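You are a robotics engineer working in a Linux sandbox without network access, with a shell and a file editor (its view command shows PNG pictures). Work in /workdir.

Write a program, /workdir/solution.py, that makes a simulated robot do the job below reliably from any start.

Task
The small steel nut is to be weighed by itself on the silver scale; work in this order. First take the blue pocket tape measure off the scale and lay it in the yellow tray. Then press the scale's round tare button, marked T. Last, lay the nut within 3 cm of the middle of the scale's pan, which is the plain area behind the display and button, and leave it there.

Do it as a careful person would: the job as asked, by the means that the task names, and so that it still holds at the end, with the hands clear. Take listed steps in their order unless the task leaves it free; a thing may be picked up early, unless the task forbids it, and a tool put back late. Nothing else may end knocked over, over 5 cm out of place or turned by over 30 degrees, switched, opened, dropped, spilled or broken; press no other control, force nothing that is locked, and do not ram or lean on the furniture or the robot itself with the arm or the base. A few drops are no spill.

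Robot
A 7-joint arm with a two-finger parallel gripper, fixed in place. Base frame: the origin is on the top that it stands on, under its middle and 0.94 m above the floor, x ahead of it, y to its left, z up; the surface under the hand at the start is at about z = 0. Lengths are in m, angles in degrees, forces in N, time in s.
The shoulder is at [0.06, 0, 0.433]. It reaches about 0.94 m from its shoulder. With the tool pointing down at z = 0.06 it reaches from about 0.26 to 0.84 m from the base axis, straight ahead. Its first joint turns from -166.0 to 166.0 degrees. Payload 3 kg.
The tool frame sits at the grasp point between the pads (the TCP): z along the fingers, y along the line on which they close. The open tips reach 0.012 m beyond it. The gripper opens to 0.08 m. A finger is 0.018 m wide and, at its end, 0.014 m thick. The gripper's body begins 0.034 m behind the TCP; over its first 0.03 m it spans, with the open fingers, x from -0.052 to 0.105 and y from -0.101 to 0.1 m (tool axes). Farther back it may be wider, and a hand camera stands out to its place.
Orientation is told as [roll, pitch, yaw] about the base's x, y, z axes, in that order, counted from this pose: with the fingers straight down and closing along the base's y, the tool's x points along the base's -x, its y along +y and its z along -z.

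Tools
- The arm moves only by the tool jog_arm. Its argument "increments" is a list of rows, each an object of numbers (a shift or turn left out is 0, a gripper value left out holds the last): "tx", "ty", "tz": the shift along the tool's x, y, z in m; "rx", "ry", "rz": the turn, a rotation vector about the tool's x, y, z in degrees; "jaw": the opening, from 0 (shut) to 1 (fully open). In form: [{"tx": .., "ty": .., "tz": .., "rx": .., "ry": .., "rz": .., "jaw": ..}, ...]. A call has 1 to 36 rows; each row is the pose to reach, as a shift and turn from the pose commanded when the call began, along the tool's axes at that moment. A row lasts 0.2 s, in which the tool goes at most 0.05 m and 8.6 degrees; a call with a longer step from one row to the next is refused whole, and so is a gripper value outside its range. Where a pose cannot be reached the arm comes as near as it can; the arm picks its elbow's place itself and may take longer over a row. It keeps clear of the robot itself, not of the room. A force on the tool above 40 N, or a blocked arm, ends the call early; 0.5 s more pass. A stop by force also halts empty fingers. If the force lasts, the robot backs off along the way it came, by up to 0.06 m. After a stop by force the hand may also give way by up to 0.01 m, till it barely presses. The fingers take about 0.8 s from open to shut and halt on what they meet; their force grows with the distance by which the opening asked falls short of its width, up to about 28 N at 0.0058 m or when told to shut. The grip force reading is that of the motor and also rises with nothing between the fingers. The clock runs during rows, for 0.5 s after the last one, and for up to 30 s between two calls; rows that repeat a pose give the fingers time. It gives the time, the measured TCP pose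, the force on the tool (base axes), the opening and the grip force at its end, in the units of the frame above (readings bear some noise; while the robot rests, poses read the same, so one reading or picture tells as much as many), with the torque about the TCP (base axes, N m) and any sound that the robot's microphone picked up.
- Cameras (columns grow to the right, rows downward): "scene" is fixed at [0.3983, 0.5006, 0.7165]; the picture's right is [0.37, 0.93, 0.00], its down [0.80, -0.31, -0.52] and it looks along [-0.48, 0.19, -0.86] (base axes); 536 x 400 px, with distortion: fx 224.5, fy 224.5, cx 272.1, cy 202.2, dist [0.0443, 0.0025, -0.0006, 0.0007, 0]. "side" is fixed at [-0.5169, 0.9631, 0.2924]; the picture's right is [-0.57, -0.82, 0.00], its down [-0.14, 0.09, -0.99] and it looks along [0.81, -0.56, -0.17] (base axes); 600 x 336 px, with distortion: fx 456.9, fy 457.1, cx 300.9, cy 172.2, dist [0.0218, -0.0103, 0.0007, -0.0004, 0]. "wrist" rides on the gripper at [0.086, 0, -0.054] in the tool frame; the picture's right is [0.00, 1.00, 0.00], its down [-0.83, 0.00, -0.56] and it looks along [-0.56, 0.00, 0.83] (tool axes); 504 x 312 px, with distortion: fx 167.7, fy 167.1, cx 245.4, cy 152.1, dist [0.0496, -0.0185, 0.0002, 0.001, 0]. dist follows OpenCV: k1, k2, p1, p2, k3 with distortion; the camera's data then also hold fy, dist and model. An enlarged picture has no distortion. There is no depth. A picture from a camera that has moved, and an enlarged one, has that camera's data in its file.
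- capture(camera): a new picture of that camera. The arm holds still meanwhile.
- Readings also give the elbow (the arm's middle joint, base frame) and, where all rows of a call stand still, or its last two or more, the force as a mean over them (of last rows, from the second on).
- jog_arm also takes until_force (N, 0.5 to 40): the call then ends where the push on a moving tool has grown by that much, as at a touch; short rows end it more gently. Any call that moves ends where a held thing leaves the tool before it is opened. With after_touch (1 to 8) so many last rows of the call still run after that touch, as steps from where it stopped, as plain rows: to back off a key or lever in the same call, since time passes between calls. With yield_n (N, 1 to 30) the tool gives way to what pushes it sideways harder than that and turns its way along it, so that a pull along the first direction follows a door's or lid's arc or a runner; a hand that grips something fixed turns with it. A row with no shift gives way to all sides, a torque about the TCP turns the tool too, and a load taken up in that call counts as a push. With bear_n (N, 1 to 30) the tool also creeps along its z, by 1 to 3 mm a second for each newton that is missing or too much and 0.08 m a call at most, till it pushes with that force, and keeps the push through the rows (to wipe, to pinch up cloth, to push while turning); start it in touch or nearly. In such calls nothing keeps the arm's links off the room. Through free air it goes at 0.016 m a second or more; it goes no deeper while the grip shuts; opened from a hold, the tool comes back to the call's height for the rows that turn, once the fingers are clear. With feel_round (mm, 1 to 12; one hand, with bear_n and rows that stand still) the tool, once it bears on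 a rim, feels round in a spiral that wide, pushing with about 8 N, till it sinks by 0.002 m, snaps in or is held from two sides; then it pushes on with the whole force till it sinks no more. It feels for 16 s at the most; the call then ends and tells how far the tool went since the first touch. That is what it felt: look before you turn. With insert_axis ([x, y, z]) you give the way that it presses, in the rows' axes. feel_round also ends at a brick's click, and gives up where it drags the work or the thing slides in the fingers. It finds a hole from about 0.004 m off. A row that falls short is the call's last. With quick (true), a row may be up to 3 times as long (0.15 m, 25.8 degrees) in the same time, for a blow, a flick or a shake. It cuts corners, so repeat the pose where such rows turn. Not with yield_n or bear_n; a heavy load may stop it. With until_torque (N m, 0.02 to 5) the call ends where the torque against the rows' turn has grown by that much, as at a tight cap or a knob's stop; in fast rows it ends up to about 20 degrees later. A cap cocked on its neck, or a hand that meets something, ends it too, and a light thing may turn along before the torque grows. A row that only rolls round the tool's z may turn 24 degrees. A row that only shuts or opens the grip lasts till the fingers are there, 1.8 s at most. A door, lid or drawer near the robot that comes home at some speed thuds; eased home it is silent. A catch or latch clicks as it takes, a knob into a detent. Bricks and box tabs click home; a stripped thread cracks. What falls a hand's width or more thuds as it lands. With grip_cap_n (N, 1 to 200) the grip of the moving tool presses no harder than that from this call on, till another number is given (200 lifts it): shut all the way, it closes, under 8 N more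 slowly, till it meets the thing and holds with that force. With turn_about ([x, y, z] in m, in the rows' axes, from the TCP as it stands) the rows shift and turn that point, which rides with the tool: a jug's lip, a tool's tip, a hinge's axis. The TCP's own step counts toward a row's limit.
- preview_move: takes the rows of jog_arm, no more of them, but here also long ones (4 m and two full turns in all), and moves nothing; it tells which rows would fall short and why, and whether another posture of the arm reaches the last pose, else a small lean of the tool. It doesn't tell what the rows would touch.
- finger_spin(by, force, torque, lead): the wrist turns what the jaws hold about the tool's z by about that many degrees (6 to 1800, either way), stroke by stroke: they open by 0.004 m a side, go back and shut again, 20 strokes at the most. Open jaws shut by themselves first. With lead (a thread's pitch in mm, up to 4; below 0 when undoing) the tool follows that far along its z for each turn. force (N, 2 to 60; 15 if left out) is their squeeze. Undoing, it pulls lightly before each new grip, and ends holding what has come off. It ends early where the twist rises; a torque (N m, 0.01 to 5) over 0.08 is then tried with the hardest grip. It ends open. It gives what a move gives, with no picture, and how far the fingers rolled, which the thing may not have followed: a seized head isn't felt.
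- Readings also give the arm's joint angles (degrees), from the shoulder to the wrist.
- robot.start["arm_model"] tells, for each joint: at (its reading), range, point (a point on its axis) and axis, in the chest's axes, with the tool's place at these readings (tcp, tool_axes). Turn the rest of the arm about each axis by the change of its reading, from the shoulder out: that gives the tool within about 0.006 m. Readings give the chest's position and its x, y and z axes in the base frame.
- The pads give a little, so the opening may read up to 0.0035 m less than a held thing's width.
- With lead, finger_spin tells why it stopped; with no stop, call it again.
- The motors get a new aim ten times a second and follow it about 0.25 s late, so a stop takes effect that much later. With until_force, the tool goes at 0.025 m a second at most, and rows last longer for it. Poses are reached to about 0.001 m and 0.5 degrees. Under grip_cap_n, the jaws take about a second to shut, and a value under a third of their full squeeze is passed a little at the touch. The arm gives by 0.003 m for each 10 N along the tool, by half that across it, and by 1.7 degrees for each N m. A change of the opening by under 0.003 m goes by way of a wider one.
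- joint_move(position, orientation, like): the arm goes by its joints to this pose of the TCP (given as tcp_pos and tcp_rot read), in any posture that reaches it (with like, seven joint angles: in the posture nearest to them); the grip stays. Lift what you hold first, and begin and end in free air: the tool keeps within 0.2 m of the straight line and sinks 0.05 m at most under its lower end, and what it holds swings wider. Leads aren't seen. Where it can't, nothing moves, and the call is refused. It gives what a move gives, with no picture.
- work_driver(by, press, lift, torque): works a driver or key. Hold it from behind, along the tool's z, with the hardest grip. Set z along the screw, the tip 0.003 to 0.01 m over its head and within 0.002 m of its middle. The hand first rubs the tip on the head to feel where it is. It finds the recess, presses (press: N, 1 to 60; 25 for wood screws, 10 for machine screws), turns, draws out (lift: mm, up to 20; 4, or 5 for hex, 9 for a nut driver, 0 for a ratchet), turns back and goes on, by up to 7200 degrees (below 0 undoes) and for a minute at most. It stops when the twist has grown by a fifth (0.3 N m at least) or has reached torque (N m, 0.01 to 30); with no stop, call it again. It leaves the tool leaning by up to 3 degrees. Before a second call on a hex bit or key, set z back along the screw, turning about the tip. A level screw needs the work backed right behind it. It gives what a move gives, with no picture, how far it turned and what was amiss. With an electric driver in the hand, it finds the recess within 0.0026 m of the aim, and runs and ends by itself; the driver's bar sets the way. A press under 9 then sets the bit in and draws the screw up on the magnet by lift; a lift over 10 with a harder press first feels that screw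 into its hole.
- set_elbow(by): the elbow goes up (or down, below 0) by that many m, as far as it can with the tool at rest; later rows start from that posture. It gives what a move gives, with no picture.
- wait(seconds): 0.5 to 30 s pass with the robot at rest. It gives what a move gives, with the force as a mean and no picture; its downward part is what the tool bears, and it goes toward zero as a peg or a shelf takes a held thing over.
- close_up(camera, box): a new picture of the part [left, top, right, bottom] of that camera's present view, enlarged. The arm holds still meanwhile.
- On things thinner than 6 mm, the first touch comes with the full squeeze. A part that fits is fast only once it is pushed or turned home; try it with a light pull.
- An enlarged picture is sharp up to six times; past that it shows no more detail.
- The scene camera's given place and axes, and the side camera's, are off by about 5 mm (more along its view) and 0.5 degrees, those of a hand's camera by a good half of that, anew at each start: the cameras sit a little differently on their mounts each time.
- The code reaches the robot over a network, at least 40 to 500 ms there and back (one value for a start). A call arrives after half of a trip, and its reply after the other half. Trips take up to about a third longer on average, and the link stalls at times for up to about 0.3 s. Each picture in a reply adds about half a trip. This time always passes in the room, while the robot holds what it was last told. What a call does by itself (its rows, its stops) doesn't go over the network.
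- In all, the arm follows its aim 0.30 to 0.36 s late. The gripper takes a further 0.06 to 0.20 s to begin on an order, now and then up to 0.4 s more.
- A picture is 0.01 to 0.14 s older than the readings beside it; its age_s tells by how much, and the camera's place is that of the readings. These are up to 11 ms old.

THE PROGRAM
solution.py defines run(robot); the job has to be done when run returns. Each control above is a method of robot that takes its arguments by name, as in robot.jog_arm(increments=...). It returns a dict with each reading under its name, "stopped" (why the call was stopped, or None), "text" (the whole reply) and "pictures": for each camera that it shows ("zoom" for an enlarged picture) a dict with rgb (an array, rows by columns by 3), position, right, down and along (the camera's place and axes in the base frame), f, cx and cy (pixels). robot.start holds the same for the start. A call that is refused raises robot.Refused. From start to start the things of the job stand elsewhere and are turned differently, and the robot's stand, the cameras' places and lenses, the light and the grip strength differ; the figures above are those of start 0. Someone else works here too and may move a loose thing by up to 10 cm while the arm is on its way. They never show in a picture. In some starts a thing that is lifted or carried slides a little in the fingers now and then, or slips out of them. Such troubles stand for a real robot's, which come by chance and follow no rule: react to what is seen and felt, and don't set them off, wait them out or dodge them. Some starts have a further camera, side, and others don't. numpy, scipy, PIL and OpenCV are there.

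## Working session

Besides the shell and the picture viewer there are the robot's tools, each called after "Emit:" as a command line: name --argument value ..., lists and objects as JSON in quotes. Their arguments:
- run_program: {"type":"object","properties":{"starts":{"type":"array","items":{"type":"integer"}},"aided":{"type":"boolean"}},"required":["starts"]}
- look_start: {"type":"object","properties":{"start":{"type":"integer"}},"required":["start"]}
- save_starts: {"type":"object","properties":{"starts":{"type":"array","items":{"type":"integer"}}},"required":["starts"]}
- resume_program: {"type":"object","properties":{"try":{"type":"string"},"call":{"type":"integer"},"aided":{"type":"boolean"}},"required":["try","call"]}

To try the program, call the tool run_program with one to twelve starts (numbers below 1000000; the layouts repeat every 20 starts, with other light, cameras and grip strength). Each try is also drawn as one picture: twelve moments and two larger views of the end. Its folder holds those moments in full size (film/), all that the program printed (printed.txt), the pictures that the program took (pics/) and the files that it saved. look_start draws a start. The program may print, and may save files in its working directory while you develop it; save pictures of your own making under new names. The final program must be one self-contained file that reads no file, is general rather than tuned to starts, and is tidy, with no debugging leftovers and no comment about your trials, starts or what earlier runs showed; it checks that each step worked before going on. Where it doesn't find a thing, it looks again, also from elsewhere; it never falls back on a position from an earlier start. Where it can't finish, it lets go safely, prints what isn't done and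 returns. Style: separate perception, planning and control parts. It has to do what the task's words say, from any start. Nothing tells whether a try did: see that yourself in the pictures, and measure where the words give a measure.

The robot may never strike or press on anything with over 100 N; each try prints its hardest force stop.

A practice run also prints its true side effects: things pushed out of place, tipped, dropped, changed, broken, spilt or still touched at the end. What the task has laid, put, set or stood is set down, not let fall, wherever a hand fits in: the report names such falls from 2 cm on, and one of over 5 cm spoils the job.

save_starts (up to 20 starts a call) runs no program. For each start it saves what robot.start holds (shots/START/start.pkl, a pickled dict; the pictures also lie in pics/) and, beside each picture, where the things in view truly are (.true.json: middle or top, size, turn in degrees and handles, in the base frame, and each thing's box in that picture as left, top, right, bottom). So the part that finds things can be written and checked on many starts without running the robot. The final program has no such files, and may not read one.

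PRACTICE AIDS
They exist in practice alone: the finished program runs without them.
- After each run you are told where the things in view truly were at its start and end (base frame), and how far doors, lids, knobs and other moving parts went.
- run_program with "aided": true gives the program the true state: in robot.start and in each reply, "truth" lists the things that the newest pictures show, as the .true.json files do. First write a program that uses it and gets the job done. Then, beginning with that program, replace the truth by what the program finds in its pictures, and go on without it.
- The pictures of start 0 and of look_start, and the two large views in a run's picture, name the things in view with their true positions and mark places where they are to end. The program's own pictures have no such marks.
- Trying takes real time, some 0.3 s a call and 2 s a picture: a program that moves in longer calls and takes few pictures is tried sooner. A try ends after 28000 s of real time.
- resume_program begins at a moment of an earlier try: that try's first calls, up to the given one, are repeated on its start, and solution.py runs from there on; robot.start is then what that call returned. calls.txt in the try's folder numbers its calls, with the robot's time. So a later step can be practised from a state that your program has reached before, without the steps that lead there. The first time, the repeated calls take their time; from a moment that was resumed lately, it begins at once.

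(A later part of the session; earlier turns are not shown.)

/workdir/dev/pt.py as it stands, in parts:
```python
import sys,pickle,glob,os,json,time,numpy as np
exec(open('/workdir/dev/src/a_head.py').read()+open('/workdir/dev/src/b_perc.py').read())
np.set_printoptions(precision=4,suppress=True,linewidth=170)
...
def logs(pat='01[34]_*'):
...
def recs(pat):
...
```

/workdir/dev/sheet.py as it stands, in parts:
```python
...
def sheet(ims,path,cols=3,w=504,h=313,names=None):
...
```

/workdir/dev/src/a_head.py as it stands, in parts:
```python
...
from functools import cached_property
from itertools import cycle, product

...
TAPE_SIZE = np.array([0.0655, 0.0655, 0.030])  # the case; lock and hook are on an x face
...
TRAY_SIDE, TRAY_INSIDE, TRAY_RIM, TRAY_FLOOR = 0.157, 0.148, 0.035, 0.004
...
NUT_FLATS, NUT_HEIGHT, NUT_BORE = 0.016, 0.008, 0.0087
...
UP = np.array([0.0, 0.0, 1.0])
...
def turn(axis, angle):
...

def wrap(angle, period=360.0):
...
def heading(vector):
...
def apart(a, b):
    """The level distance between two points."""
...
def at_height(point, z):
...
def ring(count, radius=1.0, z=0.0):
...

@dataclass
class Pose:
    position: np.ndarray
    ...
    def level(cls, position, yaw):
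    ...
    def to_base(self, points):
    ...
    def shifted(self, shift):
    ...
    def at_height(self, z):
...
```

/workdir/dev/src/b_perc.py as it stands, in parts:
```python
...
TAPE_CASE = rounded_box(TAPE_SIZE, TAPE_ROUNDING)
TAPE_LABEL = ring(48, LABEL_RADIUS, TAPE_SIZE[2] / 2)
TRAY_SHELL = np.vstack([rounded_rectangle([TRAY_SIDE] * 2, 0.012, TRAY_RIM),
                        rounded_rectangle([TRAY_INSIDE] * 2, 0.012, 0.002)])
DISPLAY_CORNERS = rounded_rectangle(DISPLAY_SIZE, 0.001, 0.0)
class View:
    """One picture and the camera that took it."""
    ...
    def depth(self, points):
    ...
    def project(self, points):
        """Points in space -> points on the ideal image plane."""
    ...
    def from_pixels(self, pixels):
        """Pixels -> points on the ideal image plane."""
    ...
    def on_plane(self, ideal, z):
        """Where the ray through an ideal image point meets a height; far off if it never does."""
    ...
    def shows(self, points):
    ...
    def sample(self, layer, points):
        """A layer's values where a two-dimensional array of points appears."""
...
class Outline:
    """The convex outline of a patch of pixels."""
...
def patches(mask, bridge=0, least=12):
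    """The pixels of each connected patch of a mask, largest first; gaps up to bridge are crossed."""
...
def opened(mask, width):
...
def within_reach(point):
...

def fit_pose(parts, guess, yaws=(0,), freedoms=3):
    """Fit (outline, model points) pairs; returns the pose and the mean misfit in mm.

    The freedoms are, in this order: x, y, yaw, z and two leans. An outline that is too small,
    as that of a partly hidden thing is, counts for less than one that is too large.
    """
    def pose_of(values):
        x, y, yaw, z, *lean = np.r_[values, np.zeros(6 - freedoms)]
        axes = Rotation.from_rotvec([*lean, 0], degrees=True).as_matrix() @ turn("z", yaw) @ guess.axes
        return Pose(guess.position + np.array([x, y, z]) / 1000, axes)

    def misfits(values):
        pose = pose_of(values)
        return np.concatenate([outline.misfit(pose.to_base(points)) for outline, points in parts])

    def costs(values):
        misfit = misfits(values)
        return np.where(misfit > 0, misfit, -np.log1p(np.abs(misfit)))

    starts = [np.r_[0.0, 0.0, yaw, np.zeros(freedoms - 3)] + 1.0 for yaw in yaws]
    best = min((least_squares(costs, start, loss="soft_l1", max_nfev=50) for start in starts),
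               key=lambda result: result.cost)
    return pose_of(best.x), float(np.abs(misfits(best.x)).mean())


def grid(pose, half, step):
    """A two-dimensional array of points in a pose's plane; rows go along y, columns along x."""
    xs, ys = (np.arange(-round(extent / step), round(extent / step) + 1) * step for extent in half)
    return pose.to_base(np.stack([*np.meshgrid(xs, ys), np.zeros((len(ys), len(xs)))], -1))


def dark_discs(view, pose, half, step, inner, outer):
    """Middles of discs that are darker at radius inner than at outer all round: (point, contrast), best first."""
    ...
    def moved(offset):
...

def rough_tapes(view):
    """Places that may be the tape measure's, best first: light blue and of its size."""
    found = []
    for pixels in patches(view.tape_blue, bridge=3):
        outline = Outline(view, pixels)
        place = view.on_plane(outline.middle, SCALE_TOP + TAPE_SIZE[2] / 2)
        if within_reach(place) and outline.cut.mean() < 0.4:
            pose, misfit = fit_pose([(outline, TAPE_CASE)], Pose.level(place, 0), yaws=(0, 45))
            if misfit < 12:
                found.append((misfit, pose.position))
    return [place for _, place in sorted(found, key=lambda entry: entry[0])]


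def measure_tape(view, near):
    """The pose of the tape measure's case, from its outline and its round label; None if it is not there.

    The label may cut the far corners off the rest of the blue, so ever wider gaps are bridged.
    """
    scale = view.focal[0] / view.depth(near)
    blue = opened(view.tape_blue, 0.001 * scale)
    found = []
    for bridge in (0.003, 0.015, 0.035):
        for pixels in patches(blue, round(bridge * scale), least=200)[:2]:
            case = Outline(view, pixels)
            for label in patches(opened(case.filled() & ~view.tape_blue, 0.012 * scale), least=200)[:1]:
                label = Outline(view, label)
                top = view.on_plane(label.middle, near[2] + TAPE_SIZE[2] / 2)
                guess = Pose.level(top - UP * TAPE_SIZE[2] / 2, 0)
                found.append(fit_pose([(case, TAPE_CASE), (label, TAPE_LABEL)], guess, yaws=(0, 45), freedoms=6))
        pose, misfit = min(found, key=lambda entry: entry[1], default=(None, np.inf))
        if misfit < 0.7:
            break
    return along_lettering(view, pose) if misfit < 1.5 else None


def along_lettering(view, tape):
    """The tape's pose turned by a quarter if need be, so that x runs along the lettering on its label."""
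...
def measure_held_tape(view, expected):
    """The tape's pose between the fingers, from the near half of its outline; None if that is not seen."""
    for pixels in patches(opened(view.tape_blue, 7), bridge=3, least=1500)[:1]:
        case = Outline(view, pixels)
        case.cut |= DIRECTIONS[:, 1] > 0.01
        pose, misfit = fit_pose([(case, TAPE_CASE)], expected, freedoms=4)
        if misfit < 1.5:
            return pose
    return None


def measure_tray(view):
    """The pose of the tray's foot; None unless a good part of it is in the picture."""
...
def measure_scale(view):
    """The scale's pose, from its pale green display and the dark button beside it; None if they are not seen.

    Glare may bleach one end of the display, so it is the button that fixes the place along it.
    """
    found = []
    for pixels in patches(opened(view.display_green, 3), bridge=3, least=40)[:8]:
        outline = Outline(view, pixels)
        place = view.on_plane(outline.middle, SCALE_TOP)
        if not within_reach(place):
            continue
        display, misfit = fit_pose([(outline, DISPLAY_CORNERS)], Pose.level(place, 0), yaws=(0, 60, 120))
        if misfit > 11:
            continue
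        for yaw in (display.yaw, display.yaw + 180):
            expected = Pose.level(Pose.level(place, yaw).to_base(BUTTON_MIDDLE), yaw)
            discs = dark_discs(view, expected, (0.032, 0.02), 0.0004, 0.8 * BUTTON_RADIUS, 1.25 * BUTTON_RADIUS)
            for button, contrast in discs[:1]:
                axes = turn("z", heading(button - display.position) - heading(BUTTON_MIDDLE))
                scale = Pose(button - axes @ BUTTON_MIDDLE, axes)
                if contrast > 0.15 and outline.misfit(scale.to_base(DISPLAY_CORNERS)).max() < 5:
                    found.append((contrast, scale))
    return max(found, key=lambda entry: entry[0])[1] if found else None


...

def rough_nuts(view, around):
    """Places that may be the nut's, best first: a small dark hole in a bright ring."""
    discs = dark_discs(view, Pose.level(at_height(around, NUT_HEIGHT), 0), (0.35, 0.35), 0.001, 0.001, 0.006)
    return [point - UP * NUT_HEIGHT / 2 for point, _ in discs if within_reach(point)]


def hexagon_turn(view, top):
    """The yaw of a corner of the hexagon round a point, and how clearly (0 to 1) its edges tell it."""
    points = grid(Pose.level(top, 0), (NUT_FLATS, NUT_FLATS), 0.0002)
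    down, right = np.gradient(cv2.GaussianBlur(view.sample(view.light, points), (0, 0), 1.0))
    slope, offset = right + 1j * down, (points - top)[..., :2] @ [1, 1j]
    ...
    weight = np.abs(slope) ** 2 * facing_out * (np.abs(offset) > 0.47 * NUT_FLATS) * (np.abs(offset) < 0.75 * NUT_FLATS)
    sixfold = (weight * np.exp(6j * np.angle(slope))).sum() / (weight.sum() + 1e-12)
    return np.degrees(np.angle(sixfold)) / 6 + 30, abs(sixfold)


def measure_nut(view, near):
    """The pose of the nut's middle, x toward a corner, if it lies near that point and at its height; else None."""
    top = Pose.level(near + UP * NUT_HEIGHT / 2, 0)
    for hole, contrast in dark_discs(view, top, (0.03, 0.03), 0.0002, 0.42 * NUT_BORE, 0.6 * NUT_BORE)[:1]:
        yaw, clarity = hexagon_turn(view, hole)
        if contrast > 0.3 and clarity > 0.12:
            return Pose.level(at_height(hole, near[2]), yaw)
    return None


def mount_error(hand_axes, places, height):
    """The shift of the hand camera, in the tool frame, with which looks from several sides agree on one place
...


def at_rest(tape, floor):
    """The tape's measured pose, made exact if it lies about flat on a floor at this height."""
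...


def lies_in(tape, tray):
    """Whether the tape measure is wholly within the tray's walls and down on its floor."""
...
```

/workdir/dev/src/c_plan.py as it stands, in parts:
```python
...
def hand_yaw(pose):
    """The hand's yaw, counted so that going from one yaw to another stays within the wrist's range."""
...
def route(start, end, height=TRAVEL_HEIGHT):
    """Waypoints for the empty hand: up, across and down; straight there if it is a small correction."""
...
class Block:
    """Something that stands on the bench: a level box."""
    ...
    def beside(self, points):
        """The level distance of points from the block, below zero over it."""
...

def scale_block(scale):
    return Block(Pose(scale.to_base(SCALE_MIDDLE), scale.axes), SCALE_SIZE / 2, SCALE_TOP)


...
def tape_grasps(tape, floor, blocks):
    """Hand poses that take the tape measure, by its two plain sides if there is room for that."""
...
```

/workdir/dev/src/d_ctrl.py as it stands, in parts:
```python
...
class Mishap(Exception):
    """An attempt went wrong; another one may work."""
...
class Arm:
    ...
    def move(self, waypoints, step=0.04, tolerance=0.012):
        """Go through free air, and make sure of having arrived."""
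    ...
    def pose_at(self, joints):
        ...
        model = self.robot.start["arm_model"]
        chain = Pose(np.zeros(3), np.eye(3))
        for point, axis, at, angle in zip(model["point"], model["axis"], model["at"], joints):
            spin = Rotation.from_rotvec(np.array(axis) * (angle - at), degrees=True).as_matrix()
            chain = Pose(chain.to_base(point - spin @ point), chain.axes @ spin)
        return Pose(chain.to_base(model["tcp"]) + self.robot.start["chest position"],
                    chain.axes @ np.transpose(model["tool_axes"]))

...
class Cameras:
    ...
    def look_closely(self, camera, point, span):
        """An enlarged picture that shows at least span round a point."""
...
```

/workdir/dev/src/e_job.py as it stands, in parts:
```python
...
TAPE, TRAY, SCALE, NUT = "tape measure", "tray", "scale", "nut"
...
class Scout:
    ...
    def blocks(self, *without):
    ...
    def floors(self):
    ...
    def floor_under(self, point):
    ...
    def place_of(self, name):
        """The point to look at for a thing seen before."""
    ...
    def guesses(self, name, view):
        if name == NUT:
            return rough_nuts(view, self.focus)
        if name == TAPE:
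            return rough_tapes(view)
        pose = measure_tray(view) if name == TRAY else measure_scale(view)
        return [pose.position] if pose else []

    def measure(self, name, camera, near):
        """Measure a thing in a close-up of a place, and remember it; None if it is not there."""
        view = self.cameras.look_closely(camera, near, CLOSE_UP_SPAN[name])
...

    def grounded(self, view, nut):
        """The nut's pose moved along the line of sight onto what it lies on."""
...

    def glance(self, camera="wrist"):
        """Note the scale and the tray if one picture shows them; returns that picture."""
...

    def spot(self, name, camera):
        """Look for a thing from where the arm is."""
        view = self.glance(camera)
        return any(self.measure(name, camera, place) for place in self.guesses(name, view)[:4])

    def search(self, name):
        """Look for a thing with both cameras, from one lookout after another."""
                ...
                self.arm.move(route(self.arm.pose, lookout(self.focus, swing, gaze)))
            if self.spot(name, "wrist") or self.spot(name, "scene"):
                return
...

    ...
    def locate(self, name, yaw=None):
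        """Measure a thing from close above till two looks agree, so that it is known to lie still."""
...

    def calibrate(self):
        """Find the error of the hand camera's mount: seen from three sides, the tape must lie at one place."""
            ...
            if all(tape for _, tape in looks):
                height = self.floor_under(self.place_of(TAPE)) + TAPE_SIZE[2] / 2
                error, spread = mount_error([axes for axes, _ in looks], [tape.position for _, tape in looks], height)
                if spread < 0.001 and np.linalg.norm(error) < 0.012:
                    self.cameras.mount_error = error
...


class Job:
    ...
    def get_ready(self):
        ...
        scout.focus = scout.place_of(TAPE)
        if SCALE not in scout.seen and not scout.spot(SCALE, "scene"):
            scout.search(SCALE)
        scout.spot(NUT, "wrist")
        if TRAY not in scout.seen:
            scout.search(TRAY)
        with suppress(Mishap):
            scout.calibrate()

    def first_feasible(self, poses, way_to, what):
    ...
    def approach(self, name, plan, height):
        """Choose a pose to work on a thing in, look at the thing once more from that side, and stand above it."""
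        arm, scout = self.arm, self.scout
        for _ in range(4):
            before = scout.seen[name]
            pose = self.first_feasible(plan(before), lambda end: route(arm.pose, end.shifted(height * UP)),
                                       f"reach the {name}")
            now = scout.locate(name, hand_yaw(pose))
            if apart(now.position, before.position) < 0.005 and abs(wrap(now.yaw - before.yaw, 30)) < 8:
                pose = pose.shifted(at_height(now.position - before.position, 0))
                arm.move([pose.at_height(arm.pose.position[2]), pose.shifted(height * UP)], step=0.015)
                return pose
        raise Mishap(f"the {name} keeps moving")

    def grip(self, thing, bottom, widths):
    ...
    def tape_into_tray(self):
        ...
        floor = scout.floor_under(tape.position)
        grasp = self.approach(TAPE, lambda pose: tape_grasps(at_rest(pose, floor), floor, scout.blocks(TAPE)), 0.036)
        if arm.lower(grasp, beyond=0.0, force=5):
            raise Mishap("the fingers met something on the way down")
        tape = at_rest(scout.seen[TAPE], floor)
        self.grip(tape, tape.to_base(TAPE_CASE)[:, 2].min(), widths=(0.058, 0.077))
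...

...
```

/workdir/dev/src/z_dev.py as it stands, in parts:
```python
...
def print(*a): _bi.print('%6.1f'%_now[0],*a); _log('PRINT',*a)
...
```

```bash
cd /workdir/dev; python - <<'E'
import re
p='src/b_perc.py'; s=open(p).read()
a=s.index('def rough_nuts'); b=s.index('def hexagon_turn')
s=s[:a]+'''def nut_likeness(view, hole):
    """How much brighter a ring of the nut's size is than both its bore and the shade round it."""
    points = hole + np.array([0.0015, 0.003, 0.0063, 0.0105])[:, None, None] * ring(24)
    *bore, face, shade = view.sample(view.light, points)
    likeness = min(np.percentile(face, 15) - np.percentile(bore, 75), 2.5 * np.median(face - shade))
    return likeness if view.shows(points).all() else 0.0


def rough_nuts(view, around):
    """Places that may be the nut's, best first."""
    discs = dark_discs(view, Pose.level(at_height(around, NUT_HEIGHT), 0), (0.4, 0.4), 0.001, 0.002, 0.0063)
    scored = [(nut_likeness(view, hole), hole) for hole, _ in discs[:200] if within_reach(hole)]
    return [hole - UP * NUT_HEIGHT / 2 for likeness, hole in sorted(scored, key=lambda entry: -entry[0])
            if likeness > 0.17]


'''+s[b:]
a=s.index('def measure_nut'); b=s.index('def mount_error')
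s=s[:a]+'''def measure_nut(view, near):
    """The pose of the nut's middle, x toward a corner, if it lies near that point and at its height; else None."""
    top = Pose.level(near + UP * NUT_HEIGHT / 2, 0)
    for hole, _ in dark_discs(view, top, (0.03, 0.03), 0.0002, 0.42 * NUT_BORE, 0.6 * NUT_BORE)[:3]:
        if nut_likeness(view, hole) > 0.28:
            return Pose.level(at_height(hole, near[2]), hexagon_turn(view, hole))
    return None


'''+s[b:]
s=s.replace('''    """The yaw of a corner of the hexagon round a point, and how clearly (0 to 1) its edges tell it."""''','''    """The yaw of a corner of the hexagon round a point, from the directions of its edges."""''')
s=s.replace('''    sixfold = (weight * np.exp(6j * np.angle(slope))).sum() / (weight.sum() + 1e-12)
    return np.degrees(np.angle(sixfold)) / 6 + 30, abs(sixfold)''','''    return np.angle((weight * np.exp(6j * np.angle(slope))).sum(), deg=True) / 6 + 30''')
open(p,'w').write(s)
E
cat > t12.py <<'E'
from pt import *
def allpics():
    last={}
    R=list(recs('016'))+list(recs('015'))
    for s,n,k,pic,T in R: last[s]=T
    for s,n,k,pic,T in R: yield s,n,k['camera'],pic,last[s]
    for s,L in logs():
        for k in ('nut_z','end_z','nut','end','over_z','button_z','tape_z','over','after'):
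            if k in L: yield s,k,'wrist',L[k][0],L[k][3]
t0=time.time();c=0
for s,n,cam,pic,T in allpics():
    v=View(pic); nut=np.array(T['nut']['centre']); c+=1
    g=rough_nuts(v,np.array(T['parts scale pan']['top']))
    res=v.depth(nut)/v.focal[0]*1000
    vis=v.shows(nut+ring(8,0.012)).all()
    hit=[i for i,p in enumerate(g) if apart(p,nut)<0.025]
    false=[(p,nut_likeness(v,p+UP*0.004)) for p in g if apart(p,nut)>=0.025]
    if vis and res<1.7 and hit[:1]!=[0]: print('MISS',s,n,cam,round(res,2),hit)
    for p,l in false:
        m=measure_nut(v,p)
        if m or l>0.25: print('false',s,n,cam,p.round(3),round(l,2),'ACCEPT' if m else '', round(v.depth(p)/v.focal[0]*1000,2))
    if vis and res<0.7:
        m=measure_nut(v,nut)
        if m is None: print('NOMEASURE',s,n,cam,round(res,2))
print(c,time.time()-t0)
E
python t12.py
cat > t13.py <<'E'
from pt import *
for s,n,k,pic,T in recs('015'):
    if n in (64,68,72,75):
        view=View(pic)
        for pixels in patches(opened(view.tray_yellow, 3), bridge=5, least=80)[:1]:
            outline = Outline(view, pixels)
            place = view.on_plane(outline.middle, TRAY_RIM)
            rim = np.float32([view.on_plane(ideal, TRAY_RIM)[:2] for ideal in view.from_pixels(outline.hull)])
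            pose, _ = fit_pose([(outline, TRAY_SHELL)], Pose.level(at_height(place, 0), 0), yaws=(0, 30, 60))
            misfit = outline.misfit(pose.to_base(TRAY_SHELL))
            print(n,cv2.contourArea(rim)/TRAY_SIDE**2,pose.position,misfit.round(0))
E
python t13.py
```

```text
false 016_1 3 scene [0.403 0.725 0.004] 0.33 ACCEPT 1.14
false 016_1 15 scene [0.403 0.725 0.004] 0.28  0.72
false 016_10 11 wrist [0.121 0.862 0.004] 0.27  1.05
MISS 016_11 3 scene 1.15 []
MISS 016_11 14 scene 0.54 []
NOMEASURE 016_11 14 scene 0.54
MISS 016_11 15 scene 0.76 []
MISS 016_14 4 scene 0.91 []
MISS 016_14 15 scene 0.42 []
NOMEASURE 016_14 15 scene 0.42
MISS 016_14 16 scene 0.75 []
false 016_3 11 wrist [0.128 0.864 0.004] 0.28  1.06
MISS 015_2 64 wrist 1.31 []
false 015_2 64 wrist [0.065 0.662 0.004] 0.26  0.9
MISS 015_2 68 wrist 1.3 []
false 015_2 68 wrist [0.067 0.661 0.004] 0.29 ACCEPT 0.89
MISS 015_2 72 wrist 1.3 []
false 015_2 72 wrist [0.066 0.66  0.004] 0.4 ACCEPT 0.89
MISS 015_2 75 wrist 1.31 []
false 015_2 75 wrist [0.062 0.666 0.004] 0.34 ACCEPT 0.9
MISS 015_2 120 wrist 1.29 []
NOMEASURE 15 nut_z wrist 0.18
false 15 nut wrist [0.096 0.666 0.004] 0.2 ACCEPT 0.87
false 19 nut wrist [0.568 0.464 0.004] 0.22 ACCEPT 0.9
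false 2 nut wrist [0.147 0.724 0.004] 0.18 ACCEPT 0.87
false 8 end wrist [0.305 0.794 0.004] 0.23 ACCEPT 1.3
false 8 end wrist [0.314 0.803 0.004] 0.19 ACCEPT 1.34
289 71.86318564414978
64 0.6688418407678578 [0.1491 0.5504 0.    ] [-11.  -6.  -1.   0. -13. -14. -14. -13. -13. -12. -12. -12. -20. -24. -20. -16. -12.  -8.  -4.  -0.  -0. -13. -14. -14. -14. -13. -12. -10.  -8.  -7.  -6.  -4.  -2.
   0.   2.   0. -28. -39. -40. -39. -38. -36. -33. -31. -27. -24. -19. -15.]
68 0.6782945110576856 [0.1398 0.5454 0.    ] [-10.   1.   1. -11. -22. -20. -16. -13.  -9.  -5.  -2.  -5. -16. -21. -16. -10.  -5.   0.   5.   4.  -9. -21. -22. -21. -20. -18. -16. -14. -11.  -9.  -6.  -2.   0.
   0. -29. -58. -86. -97. -95. -92. -86. -81. -73. -65. -55. -44. -33. -22.]
72 0.6684758955297353 [0.157  0.5554 0.    ] [ -8.  -8.  -8.  -8.  -7.  -7.  -9. -11. -13. -15. -17. -19. -22. -26. -23. -21. -18. -15. -12.  -9.  -6.  -2.  -1.  -0.  -1.  -0.   0.  -0.  -0.   0.   0.   0.  -0.
  -0.  -0.   0.   1.   2.   1.  -1.  -2.  -3.  -4.  -4.  -5.  -6.  -7.  -7.]
75 0.672884474463574 [0.1566 0.5557 0.    ] [ -8.  -8.  -8.  -8.  -7. -10. -13. -16. -19. -21. -24. -27. -23. -18. -16. -14. -12. -10.  -8.  -6.  -4.  -1.  -0.  -0.  -0.   0.  -0.  -0.  -0.  -0.   0.   0.  -0.
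  -0.   0.   0.   0.   2.   1.  -0.  -2.  -3.  -4.  -4.  -5.  -6.  -7.  -7.]
```

```bash
cd /workdir/dev; cat > t12.py <<'E'
from pt import *
def allpics():
    last={}
    R=list(recs('016'))+list(recs('015'))
    for s,n,k,pic,T in R: last[s]=T
    for s,n,k,pic,T in R: yield s,n,k['camera'],pic,last[s]
    for s,L in logs():
        for k in ('nut_z','end_z','nut','end','over_z','button_z','tape_z','over','after'):
            if k in L: yield s,k,'wrist',L[k][0],L[k][3]
ims=[];names=[]
for s,n,cam,pic,T in allpics():
    v=View(pic); nut=np.array(T['nut']['centre'])
    g=rough_nuts(v,np.array(T['parts scale pan']['top']))
    for p in g:
        if apart(p,nut)<0.025: continue
        m=measure_nut(v,p)
        if m:
            h=m.position+UP*0.004
            gr=grid(Pose.level(h,heading(v.axes[0])),(0.03,0.03),0.0004)[::-1]
            ims.append(v.sample(v.rgb,gr).astype(np.uint8)); names.append('%s %s %.2f'%(s,n,nut_likeness(v,h)))
            print(names[-1],m.position,apart(m.position,nut))
sheet(ims,'v/a.png',6,200,200,names)
E
python t12.py
```

```text
016_1 3 0.31 [0.4026 0.7252 0.004 ] 0.1688170607492027
015_2 68 0.37 [0.0668 0.6608 0.004 ] 0.20588899922045376
015_2 72 0.35 [0.0666 0.6596 0.004 ] 0.20586286697702433
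015_2 75 0.32 [0.0616 0.6658 0.004 ] 0.2119745267714968
15 nut 0.32 [0.096  0.6648 0.004 ] 0.1613587307833078
19 nut 0.33 [0.5676 0.4638 0.004 ] 0.16426868234694042
2 nut 0.42 [0.1476 0.7234 0.004 ] 0.15817686303628603
8 end 0.30 [0.3048 0.7948 0.004 ] 0.1049727583709221
8 end 0.30 [0.3048 0.7948 0.004 ] 0.1049727583709221
```

View /workdir/dev/v/a.png

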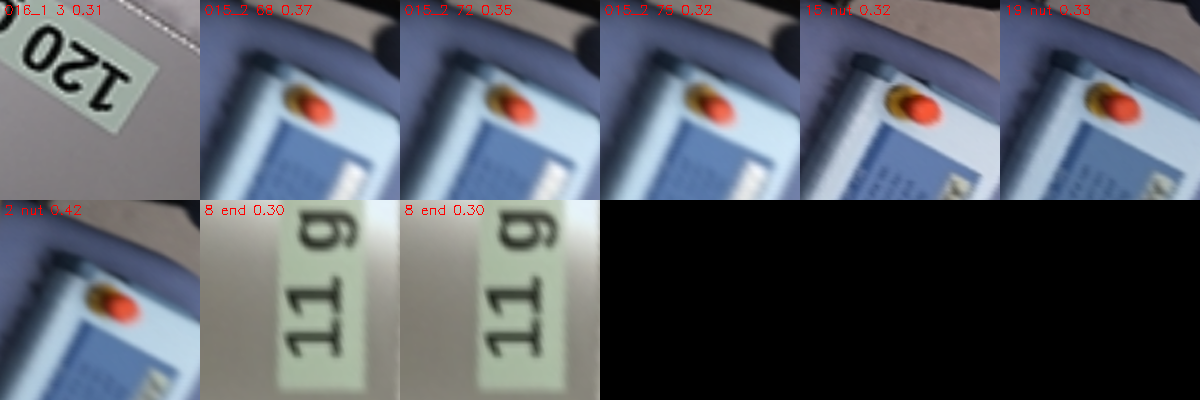

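```bash
cd /workdir/dev; python - <<'E'
p='src/b_perc.py'; s=open(p).read()
def rep(a,b):
    global s
    assert s.count(a)==1,(a,s.count(a)); s=s.replace(a,b)
rep('''    """How much brighter a ring of the nut's size is than both its bore and the shade round it."""
    points = hole + np.array([0.0015, 0.003, 0.0063, 0.0105])[:, None, None] * ring(24)
    *bore, face, shade = view.sample(view.light, points)
    likeness = min(np.percentile(face, 15) - np.percentile(bore, 75), 2.5 * np.median(face - shade))
    return likeness if view.shows(points).all() else 0.0
''','''    """How much brighter a colourless ring of the nut's size is than both its bore and the shade round it."""
    points = hole + np.array([0.0015, 0.003, 0.0063, 0.0105])[:, None, None] * ring(24)
    tint = np.abs(np.median([view.sample(layer, points) for layer in view.chroma], -1)).max(0)
    if tint[2] > 0.09 or tint.max() > 0.25 or not view.shows(points).all():
        return 0.0
    *bore, face, shade = view.sample(view.light, points)
    return min(np.percentile(face, 15) - np.percentile(bore, 75), 2.5 * np.median(face - shade))
''')
a=s.index('def fit_pose'); b=s.index('def grid')
s=s[:a]+'''def fit_pose(parts, guesses, freedoms=3):
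    """Fit (outline, model points) pairs, from the best of several guesses; returns the pose and the misfit in mm.

    The freedoms are, in this order: x, y, yaw, z and two leans. An outline that is too small,
    as that of a partly hidden thing is, counts for less than one that is too large.
    """
    def pose_of(values, guess):
        x, y, yaw, z, *lean = np.r_[values - 1.0, np.zeros(6 - freedoms)]
        axes = Rotation.from_rotvec([*lean, 0], degrees=True).as_matrix() @ turn("z", yaw) @ guess.axes
        return Pose(guess.position + np.array([x, y, z]) / 1000, axes)

    def misfits(pose):
        return np.concatenate([outline.misfit(pose.to_base(points)) for outline, points in parts])

    def costs(values, guess):
        misfit = misfits(pose_of(values, guess))
        return np.where(misfit > 0, misfit, -np.log1p(np.abs(misfit)))

    fits = [(least_squares(costs, np.ones(freedoms), args=(guess,), loss="soft_l1", max_nfev=50), guess)
            for guess in guesses]
    best, guess = min(fits, key=lambda fit: fit[0].cost)
    pose = pose_of(best.x, guess)
    return pose, float(np.abs(misfits(pose)).mean())


def turned(place, *yaws):
    return [Pose.level(place, yaw) for yaw in yaws]


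'''+s[b:]
rep('fit_pose([(outline, TAPE_CASE)], Pose.level(place, 0), yaws=(0, 45))','fit_pose([(outline, TAPE_CASE)], turned(place, 0, 45))')
rep('''                guess = Pose.level(top - UP * TAPE_SIZE[2] / 2, 0)
                found.append(fit_pose([(case, TAPE_CASE), (label, TAPE_LABEL)], guess, yaws=(0, 45), freedoms=6))
''','''                parts = [(case, TAPE_CASE)] + LABEL_WEIGHT * [(label, TAPE_LABEL)]
                found.append(fit_pose(parts, turned(top - UP * TAPE_SIZE[2] / 2, 0, 45), freedoms=6))
''')
rep('fit_pose([(case, TAPE_CASE)], expected, freedoms=4)','fit_pose([(case, TAPE_CASE)], [expected], freedoms=4)')
rep('''        place = view.on_plane(outline.middle, TRAY_RIM)
        rim = np.float32([view.on_plane(ideal, TRAY_RIM)[:2] for ideal in view.from_pixels(outline.hull)])
        if within_reach(place) and cv2.contourArea(rim) > 0.4 * TRAY_SIDE ** 2:
            pose, _ = fit_pose([(outline, TRAY_SHELL)], Pose.level(at_height(place, 0), 0), yaws=(0, 30, 60))
''','''        rim = np.float32([view.on_plane(ideal, TRAY_RIM)[:2] for ideal in view.from_pixels(outline.hull)])
        middle, size, yaw = cv2.minAreaRect(rim)
        if within_reach(middle) and cv2.contourArea(rim) > 0.4 * TRAY_SIDE ** 2:
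            box, slack = Pose.level([*middle, 0], yaw), (TRAY_SIDE - np.array(size)) / 2
            guesses = [Pose.level(box.to_base([*(slack * corner), 0]), yaw) for corner in product((-1, 1), repeat=2)]
            pose, _ = fit_pose([(outline, TRAY_SHELL)], guesses + turned(box.position, yaw + 30, yaw + 60))
''')
rep('fit_pose([(outline, DISPLAY_CORNERS)], Pose.level(place, 0), yaws=(0, 60, 120))','fit_pose([(outline, DISPLAY_CORNERS)], turned(place, 0, 60, 120))')
rep('TRAY_SHELL = ','LABEL_WEIGHT = 3  # its edge is sharp, while shade and the pan\'s mirror image blur that of the case\nTRAY_SHELL = ')
open(p,'w').write(s)
E
cat > t13.py <<'E'
from pt import *
import pt
t0=time.time()
for s,n,k,pic,T in recs('015'):
    if n in (64,68,72,75,6,82,113,120,1,60,65):
        p=measure_tray(View(pic)); print(n,p and (p.position,round(p.yaw,1)))
print(time.time()-t0)
miss=0
for s,L in logs():
    for k in ('over','overtray'):
        if k in L:
            p=measure_tray(View(L[k][0])); t=L[k][3]['yellow to test tray']
            print(s,k,p and (round(apart(p.position,t['top'])*1000,1),round(wrap(p.yaw-t['yaw'],90),1)),end=' | ')
print()
for w in (1,3,6):
    pt.__dict__['LABEL_WEIGHT']=w
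    out=[]
    for s,n,k,pic,T in recs('015'):
        if n in (16,18,20,22,24,26,28,30,32):
            v=View(pic); t=np.array(T['pocket tape measure']['centre']); p=measure_tape(v,t)
            g=v.on_plane(v.project(p.to_base(UP*0.015)),0.048)
            out.append((v.axes,g)); print(w,n,((g-t)[:2]*1000).round(1),round(p.yaw,1),round(p.tilt,1),round(p.position[2],4))
    for i in (0,3,6):
        ax=[Pose.level([0,0,0],heading(a[0])).axes for a,_ in out[i:i+3]]
        print(mount_error(ax,[g for _,g in out[i:i+3]],0.048))
E
python t13.py; python t12.py
```

```text
1 (array([0.1557, 0.5612, 0.    ]), np.float64(39.7))
6 (array([0.1632, 0.5489, 0.    ]), np.float64(40.1))
60 (array([0.1558, 0.5611, 0.    ]), np.float64(129.8))
64 (array([0.1565, 0.5552, 0.    ]), np.float64(39.6))
65 None
68 (array([0.1569, 0.5556, 0.    ]), np.float64(39.6))
72 (array([0.157 , 0.5554, 0.    ]), np.float64(39.5))
75 (array([0.1566, 0.5557, 0.    ]), np.float64(39.6))
82 (array([0.162 , 0.5483, 0.    ]), np.float64(38.3))
113 (array([0.1628, 0.5506, 0.    ]), np.float64(40.8))
120 (array([0.1562, 0.5541, 0.    ]), np.float64(40.3))
0.9013199806213379
9 over None | 9 overtray (3.3, np.float64(0.5)) | 12 over None | 12 overtray (8.7, np.float64(0.6)) | 15 over None | 15 overtray (4.7, np.float64(-0.5)) | 17 over None | 17 overtray (1.4, np.float64(-0.4)) | 19 over None | 19 overtray (2.8, np.float64(0.5)) | 2 over None | 2 overtray (1.5, np.float64(-0.3)) | 5 over None | 5 overtray (2.7, np.float64(0.3)) | 6 over None | 6 overtray (2.4, np.float64(0.1)) | 8 over None | 8 overtray (7.1, np.float64(-0.1)) | 
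1 16 [ 4.7 -1.2] 45.8 0.7 0.0299
1 18 [ 6.6 -1.3] 42.5 4.6 0.0341
1 20 [ 3.  -0.3] 45.2 0.5 0.0311
1 22 [ 4.7 -1.3] 45.1 0.8 0.0299
1 24 [ 6.5 -1.3] 41.7 4.7 0.0348
1 26 [ 2.8 -0.5] 46.1 1.3 0.0316
1 28 [ 4.5 -1.4] 43.8 1.4 0.031
1 30 [ 6.6 -1.3] 41.6 4.5 0.0346
1 32 [ 2.6 -0.5] 45.8 1.0 0.0314
(array([ 0.0007, -0.0027,  0.    ]), 0.0001381977651505606)
(array([ 0.001 , -0.0027,  0.    ]), 0.00016443848853175957)
(array([ 0.0011, -0.0029,  0.    ]), 0.0001728101699228768)
3 16 [ 4.7 -1.2] 45.9 0.5 0.0299
3 18 [ 7.1 -0.8] 43.2 3.0 0.0331
3 20 [ 2.9 -0.2] 44.7 0.5 0.0304
3 22 [ 4.8 -1.3] 45.2 0.5 0.0298
3 24 [ 7.2 -0.7] 43.1 3.0 0.0335
3 26 [ 2.7 -0.4] 45.5 1.0 0.0306
3 28 [ 4.5 -1.3] 44.4 0.9 0.0304
3 30 [ 7.2 -0.8] 43.0 3.1 0.0334
3 32 [ 2.5 -0.4] 45.3 0.8 0.0305
(array([ 0.0012, -0.003 , -0.    ]), 0.00010704582702425469)
(array([ 0.0015, -0.0031,  0.    ]), 4.6753724469106306e-05)
(array([ 0.0016, -0.0033,  0.    ]), 0.00014013988285360712)
6 16 [ 4.8 -1.2] 45.9 0.5 0.0299
6 18 [ 7.1 -0.8] 43.3 2.1 0.0322
6 20 [ 2.9 -0.1] 44.6 0.5 0.03
6 22 [ 4.8 -1.3] 45.3 0.3 0.0298
6 24 [ 7.2 -0.7] 43.6 2.2 0.0325
6 26 [ 2.7 -0.3] 45.3 0.7 0.0301
6 28 [ 4.6 -1.3] 45.0 0.6 0.0301
6 30 [ 7.2 -0.8] 43.2 2.3 0.0325
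6 32 [ 2.5 -0.4] 45.2 0.7 0.03
(array([ 0.0012, -0.0031, -0.    ]), 8.821933544717053e-05)
(array([ 0.0015, -0.0032,  0.    ]), 3.560995315454729e-05)
(array([ 0.0016, -0.0033,  0.    ]), 0.0001266745623471066)Traceback (most recent call last):
  File "/workdir/dev/t12.py", line 22, in <module>
    sheet(ims,'v/a.png',6,200,200,names)
    ~~~~~^^^^^^^^^^^^^^^^^^^^^^^^^^^^^^^
  File "/workdir/dev/sheet.py", line 12, in sheet
    cv2.imwrite(path,np.vstack([np.hstack(out[i:i+cols]) for i in range(0,len(out),cols)]))
                     ~~~~~~~~~^^^^^^^^^^^^^^^^^^^^^^^^^^^^^^^^^^^^^^^^^^^^^^^^^^^^^^^^^^^^
    return _nx.concatenate(arrs, 0, dtype=dtype, casting=casting)
           ~~~~~~~~~~~~~~~^^^^^^^^^^^^^^^^^^^^^^^^^^^^^^^^^^^^^^^
ValueError: need at least one array to concatenate
```

```bash
cd /workdir/dev; python - <<'E'
def edit(p):
    global s,path
    path=p; s=open(p).read()
def save(): open(path,'w').write(s)
def rep(a,b):
    global s
    assert s.count(a)==1,(a,s.count(a)); s=s.replace(a,b)
def cut(a,b):
    global s
    i=s.index(a); j=s.index(b,i); t=s[i:j]; s=s[:i]+s[j:]; return t
edit('src/c_plan.py')
block=cut('@dataclass\nclass Block','def scale_block'); save()
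edit('src/a_head.py'); s+='\n\n'+block.rstrip('\n')+'\n'
rep('from itertools import cycle, product','from itertools import chain, cycle, product'); save()

edit('src/b_perc.py')
cut('def at_rest','def lies_in')
rep('def rough_tapes','''def settled(view, pose, height, floors):
    """A thing's pose moved along the line of sight till it lies flat on the highest floor there."""
    sight = view.project(pose.to_base(UP * height / 2))
    under = [floor.top for floor in floors if floor.beside(view.on_plane(sight, floor.top + height)) < -0.003]
    return Pose.level(view.on_plane(sight, max(under, default=0.0) + height) - UP * height / 2, pose.yaw)


def rough_tapes''')
rep('def measure_tape(view, near):','def measure_tape(view, near, floors):')
rep('''    return along_lettering(view, pose) if misfit < 1.5 else None
''','''    if misfit > 1.5:
        return None
    pose = along_lettering(view, pose)
    flat = settled(view, pose, TAPE_SIZE[2], floors)
    return flat if pose.tilt < 7 and abs(pose.position[2] - flat.position[2]) < 0.008 else pose
''')
rep('''def measure_nut(view, near):
    """The pose of the nut's middle, x toward a corner, if it lies near that point and at its height; else None."""''','''def measure_nut(view, near, floors):
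    """The pose of the nut's middle, x toward a corner, if it lies near that point; else None."""''')
rep('''            return Pose.level(at_height(hole, near[2]), hexagon_turn(view, hole))''','''            return settled(view, Pose.level(at_height(hole, near[2]), hexagon_turn(view, hole)), NUT_HEIGHT, floors)''')
cut('def mount_error','def lies_in')
rep('def lies_in','''def mount_error(hand_axes, places):
    """The level shift of the hand camera, in the tool frame, with which looks from several sides agree on
    one place; also the largest disagreement that is left."""
    lhs = np.vstack([np.c_[-axes[:2, :2], np.eye(2)] for axes in hand_axes])
    rhs = np.concatenate([place[:2] for place in places])
    solution = np.linalg.lstsq(lhs, rhs, rcond=None)[0]
    return at_height(solution, 0.0), float(np.abs(lhs @ solution - rhs).max())


def lies_in''')
save()

edit('src/d_ctrl.py')
rep('''        chain = Pose(np.zeros(3), np.eye(3))''','''        moved = Pose(np.zeros(3), np.eye(3))''')
rep('''            chain = Pose(chain.to_base(point - spin @ point), chain.axes @ spin)
        return Pose(chain.to_base(model["tcp"]) + self.robot.start["chest position"],
                    chain.axes @ np.transpose(model["tool_axes"]))''','''            moved = Pose(moved.to_base(point - spin @ point), moved.axes @ spin)
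        return Pose(moved.to_base(model["tcp"]) + self.robot.start["chest position"],
                    moved.axes @ np.transpose(model["tool_axes"]))''')
save()

edit('src/e_job.py')
rep('''        if name == TAPE:
            pose = measure_tape(view, near)
        elif name == NUT:
            pose = self.grounded(view, measure_nut(view, near))
        else:
            pose = measure_tray(view) if name == TRAY else measure_scale(view)
''','''        if name in (TAPE, NUT):
            pose = (measure_tape if name == TAPE else measure_nut)(view, near, self.floors())
        else:
            pose = (measure_tray if name == TRAY else measure_scale)(view)
''')
rep('''        pose = measure_tray(view) if name == TRAY else measure_scale(view)
        return [pose.position] if pose else []''','''        pose = (measure_tray if name == TRAY else measure_scale)(view)
        return [pose.position] if pose else []''')
cut('    def grounded','    def glance')
rep('''    def spot(self, name, camera):
        """Look for a thing from where the arm is."""
        view = self.glance(camera)
        return any(self.measure(name, camera, place) for place in self.guesses(name, view)[:4])
''','''    def spot(self, name, camera, thoroughly=False):
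        """Look for a thing from where the arm is; thoroughly means in enlarged parts round the focus too."""
        places = at_height(self.focus, 0) + np.vstack([np.zeros(3), ring(6, 0.25)]) if thoroughly else []
        views = chain([self.glance(camera)], (self.cameras.look_closely(camera, place, 0.3) for place in places))
        return any(self.measure(name, camera, place) for view in views for place in self.guesses(name, view)[:3])
''')
rep('''            if self.spot(name, "wrist") or self.spot(name, "scene"):''','''            if any(self.spot(name, camera, thoroughly=name in (SCALE, NUT)) for camera in ("wrist", "scene")):''')
rep('''                height = self.floor_under(self.place_of(TAPE)) + TAPE_SIZE[2] / 2
                error, spread = mount_error([axes for axes, _ in looks], [tape.position for _, tape in looks], height)
''','''                error, spread = mount_error([axes for axes, _ in looks], [tape.position for _, tape in looks])
''')
rep('''        if SCALE not in scout.seen and not scout.spot(SCALE, "scene"):
            scout.search(SCALE)
        scout.spot(NUT, "wrist")
        if TRAY not in scout.seen:
            scout.search(TRAY)
''','''        for name in (SCALE, NUT, TRAY):
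            if name not in scout.seen:
                scout.search(name)
''')
rep('''        """Choose a pose to work on a thing in, look at the thing once more from that side, and stand above it."""
        arm, scout = self.arm, self.scout
        for _ in range(4):
            before = scout.seen[name]
            pose = self.first_feasible(plan(before), lambda end: route(arm.pose, end.shifted(height * UP)),
                                       f"reach the {name}")
            now = scout.locate(name, hand_yaw(pose))
            if apart(now.position, before.position) < 0.005 and abs(wrap(now.yaw - before.yaw, 30)) < 8:
                pose = pose.shifted(at_height(now.position - before.position, 0))
                arm.move([pose.at_height(arm.pose.position[2]), pose.shifted(height * UP)], step=0.015)
                return pose
        raise Mishap(f"the {name} keeps moving")
''','''        """Choose a pose to work on a thing in, and stand above it; the thing is checked from that side."""
        arm, scout = self.arm, self.scout
        for _ in range(4):
            before = scout.seen[name]
            pose = self.first_feasible(plan(before), lambda end: route(arm.pose, end.shifted(height * UP)),
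                                       f"reach the {name}")
            now = scout.locate(name, hand_yaw(pose))
            if apart(now.position, before.position) < 0.005 and abs(wrap(now.yaw - before.yaw, 30)) < 8:
                pose = pose.shifted(at_height(now.position - before.position, 0))
                arm.move([pose.at_height(arm.pose.position[2]), pose.shifted(height * UP)], step=0.015)
                if scout.still_there(name):
                    return pose
                if apart(scout.locate(name, hand_yaw(pose)).position, now.position) < 0.003:
                    arm.move([pose.at_height(arm.pose.position[2]), pose.shifted(height * UP)], step=0.015)
                    return pose
        raise Mishap(f"the {name} keeps moving")
''')
rep('''    def calibrate(self):''','''    def still_there(self, name):
        """Whether a look from where the hand is shows a thing at its known place."""
        known, place = self.seen[name], self.place_of(name)
        there = self.measure(name, "wrist", place) and apart(self.place_of(name), place) < 0.006
        self.seen[name] = known
        return there

    def calibrate(self):''')
rep('lambda pose: tape_grasps(at_rest(pose, floor), floor, scout.blocks(TAPE))','lambda pose: tape_grasps(pose, floor, scout.blocks(TAPE))')
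rep('tape = at_rest(scout.seen[TAPE], floor)','tape = scout.seen[TAPE]')
save()
E
./build.sh; cat > t13.py <<'E'
from pt import *
for s,L in logs():
    for k in ('tape_z','pregrasp'):
        if k in L:
            t=L[k][3]['pocket tape measure']
            p=measure_tape(View(L[k][0]),np.array(t['centre']),[Block(Pose.level(t['centre'],0),np.array([.1,.1]),0.018)])
            print(s,k,L[k][1][2].round(3),p and ((p.position-t['centre']).round(4),round(wrap(p.yaw-t['yaw'],180),1),round(p.tilt,1)))
E
python t13.py
```

```text
1207 ../final.py
9 tape_z 0.122 (array([ 0.0029,  0.003 , -0.001 ]), np.float64(0.6), np.float64(0.0))
9 pregrasp 0.035 None
12 tape_z 0.12 (array([ 0.0016,  0.001 , -0.001 ]), np.float64(0.5), np.float64(0.0))
15 tape_z 0.12 (array([ 0.0042, -0.0008, -0.001 ]), np.float64(-0.7), np.float64(0.0))
17 tape_z 0.119 (array([ 0.0039,  0.0026, -0.001 ]), np.float64(-1.0), np.float64(0.0))
19 tape_z 0.119 (array([ 0.0046, -0.0019, -0.001 ]), np.float64(0.4), np.float64(0.0))
2 tape_z 0.12 (array([ 0.0037, -0.0011, -0.001 ]), np.float64(0.1), np.float64(0.0))
5 tape_z 0.12 (array([ 0.0029,  0.0048, -0.001 ]), np.float64(0.3), np.float64(0.0))
6 tape_z 0.12 (array([ 0.0034, -0.0007, -0.001 ]), np.float64(0.0), np.float64(0.0))
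8 tape_z 0.12 (array([ 0.0023,  0.0003, -0.001 ]), np.float64(0.6), np.float64(0.0))
```

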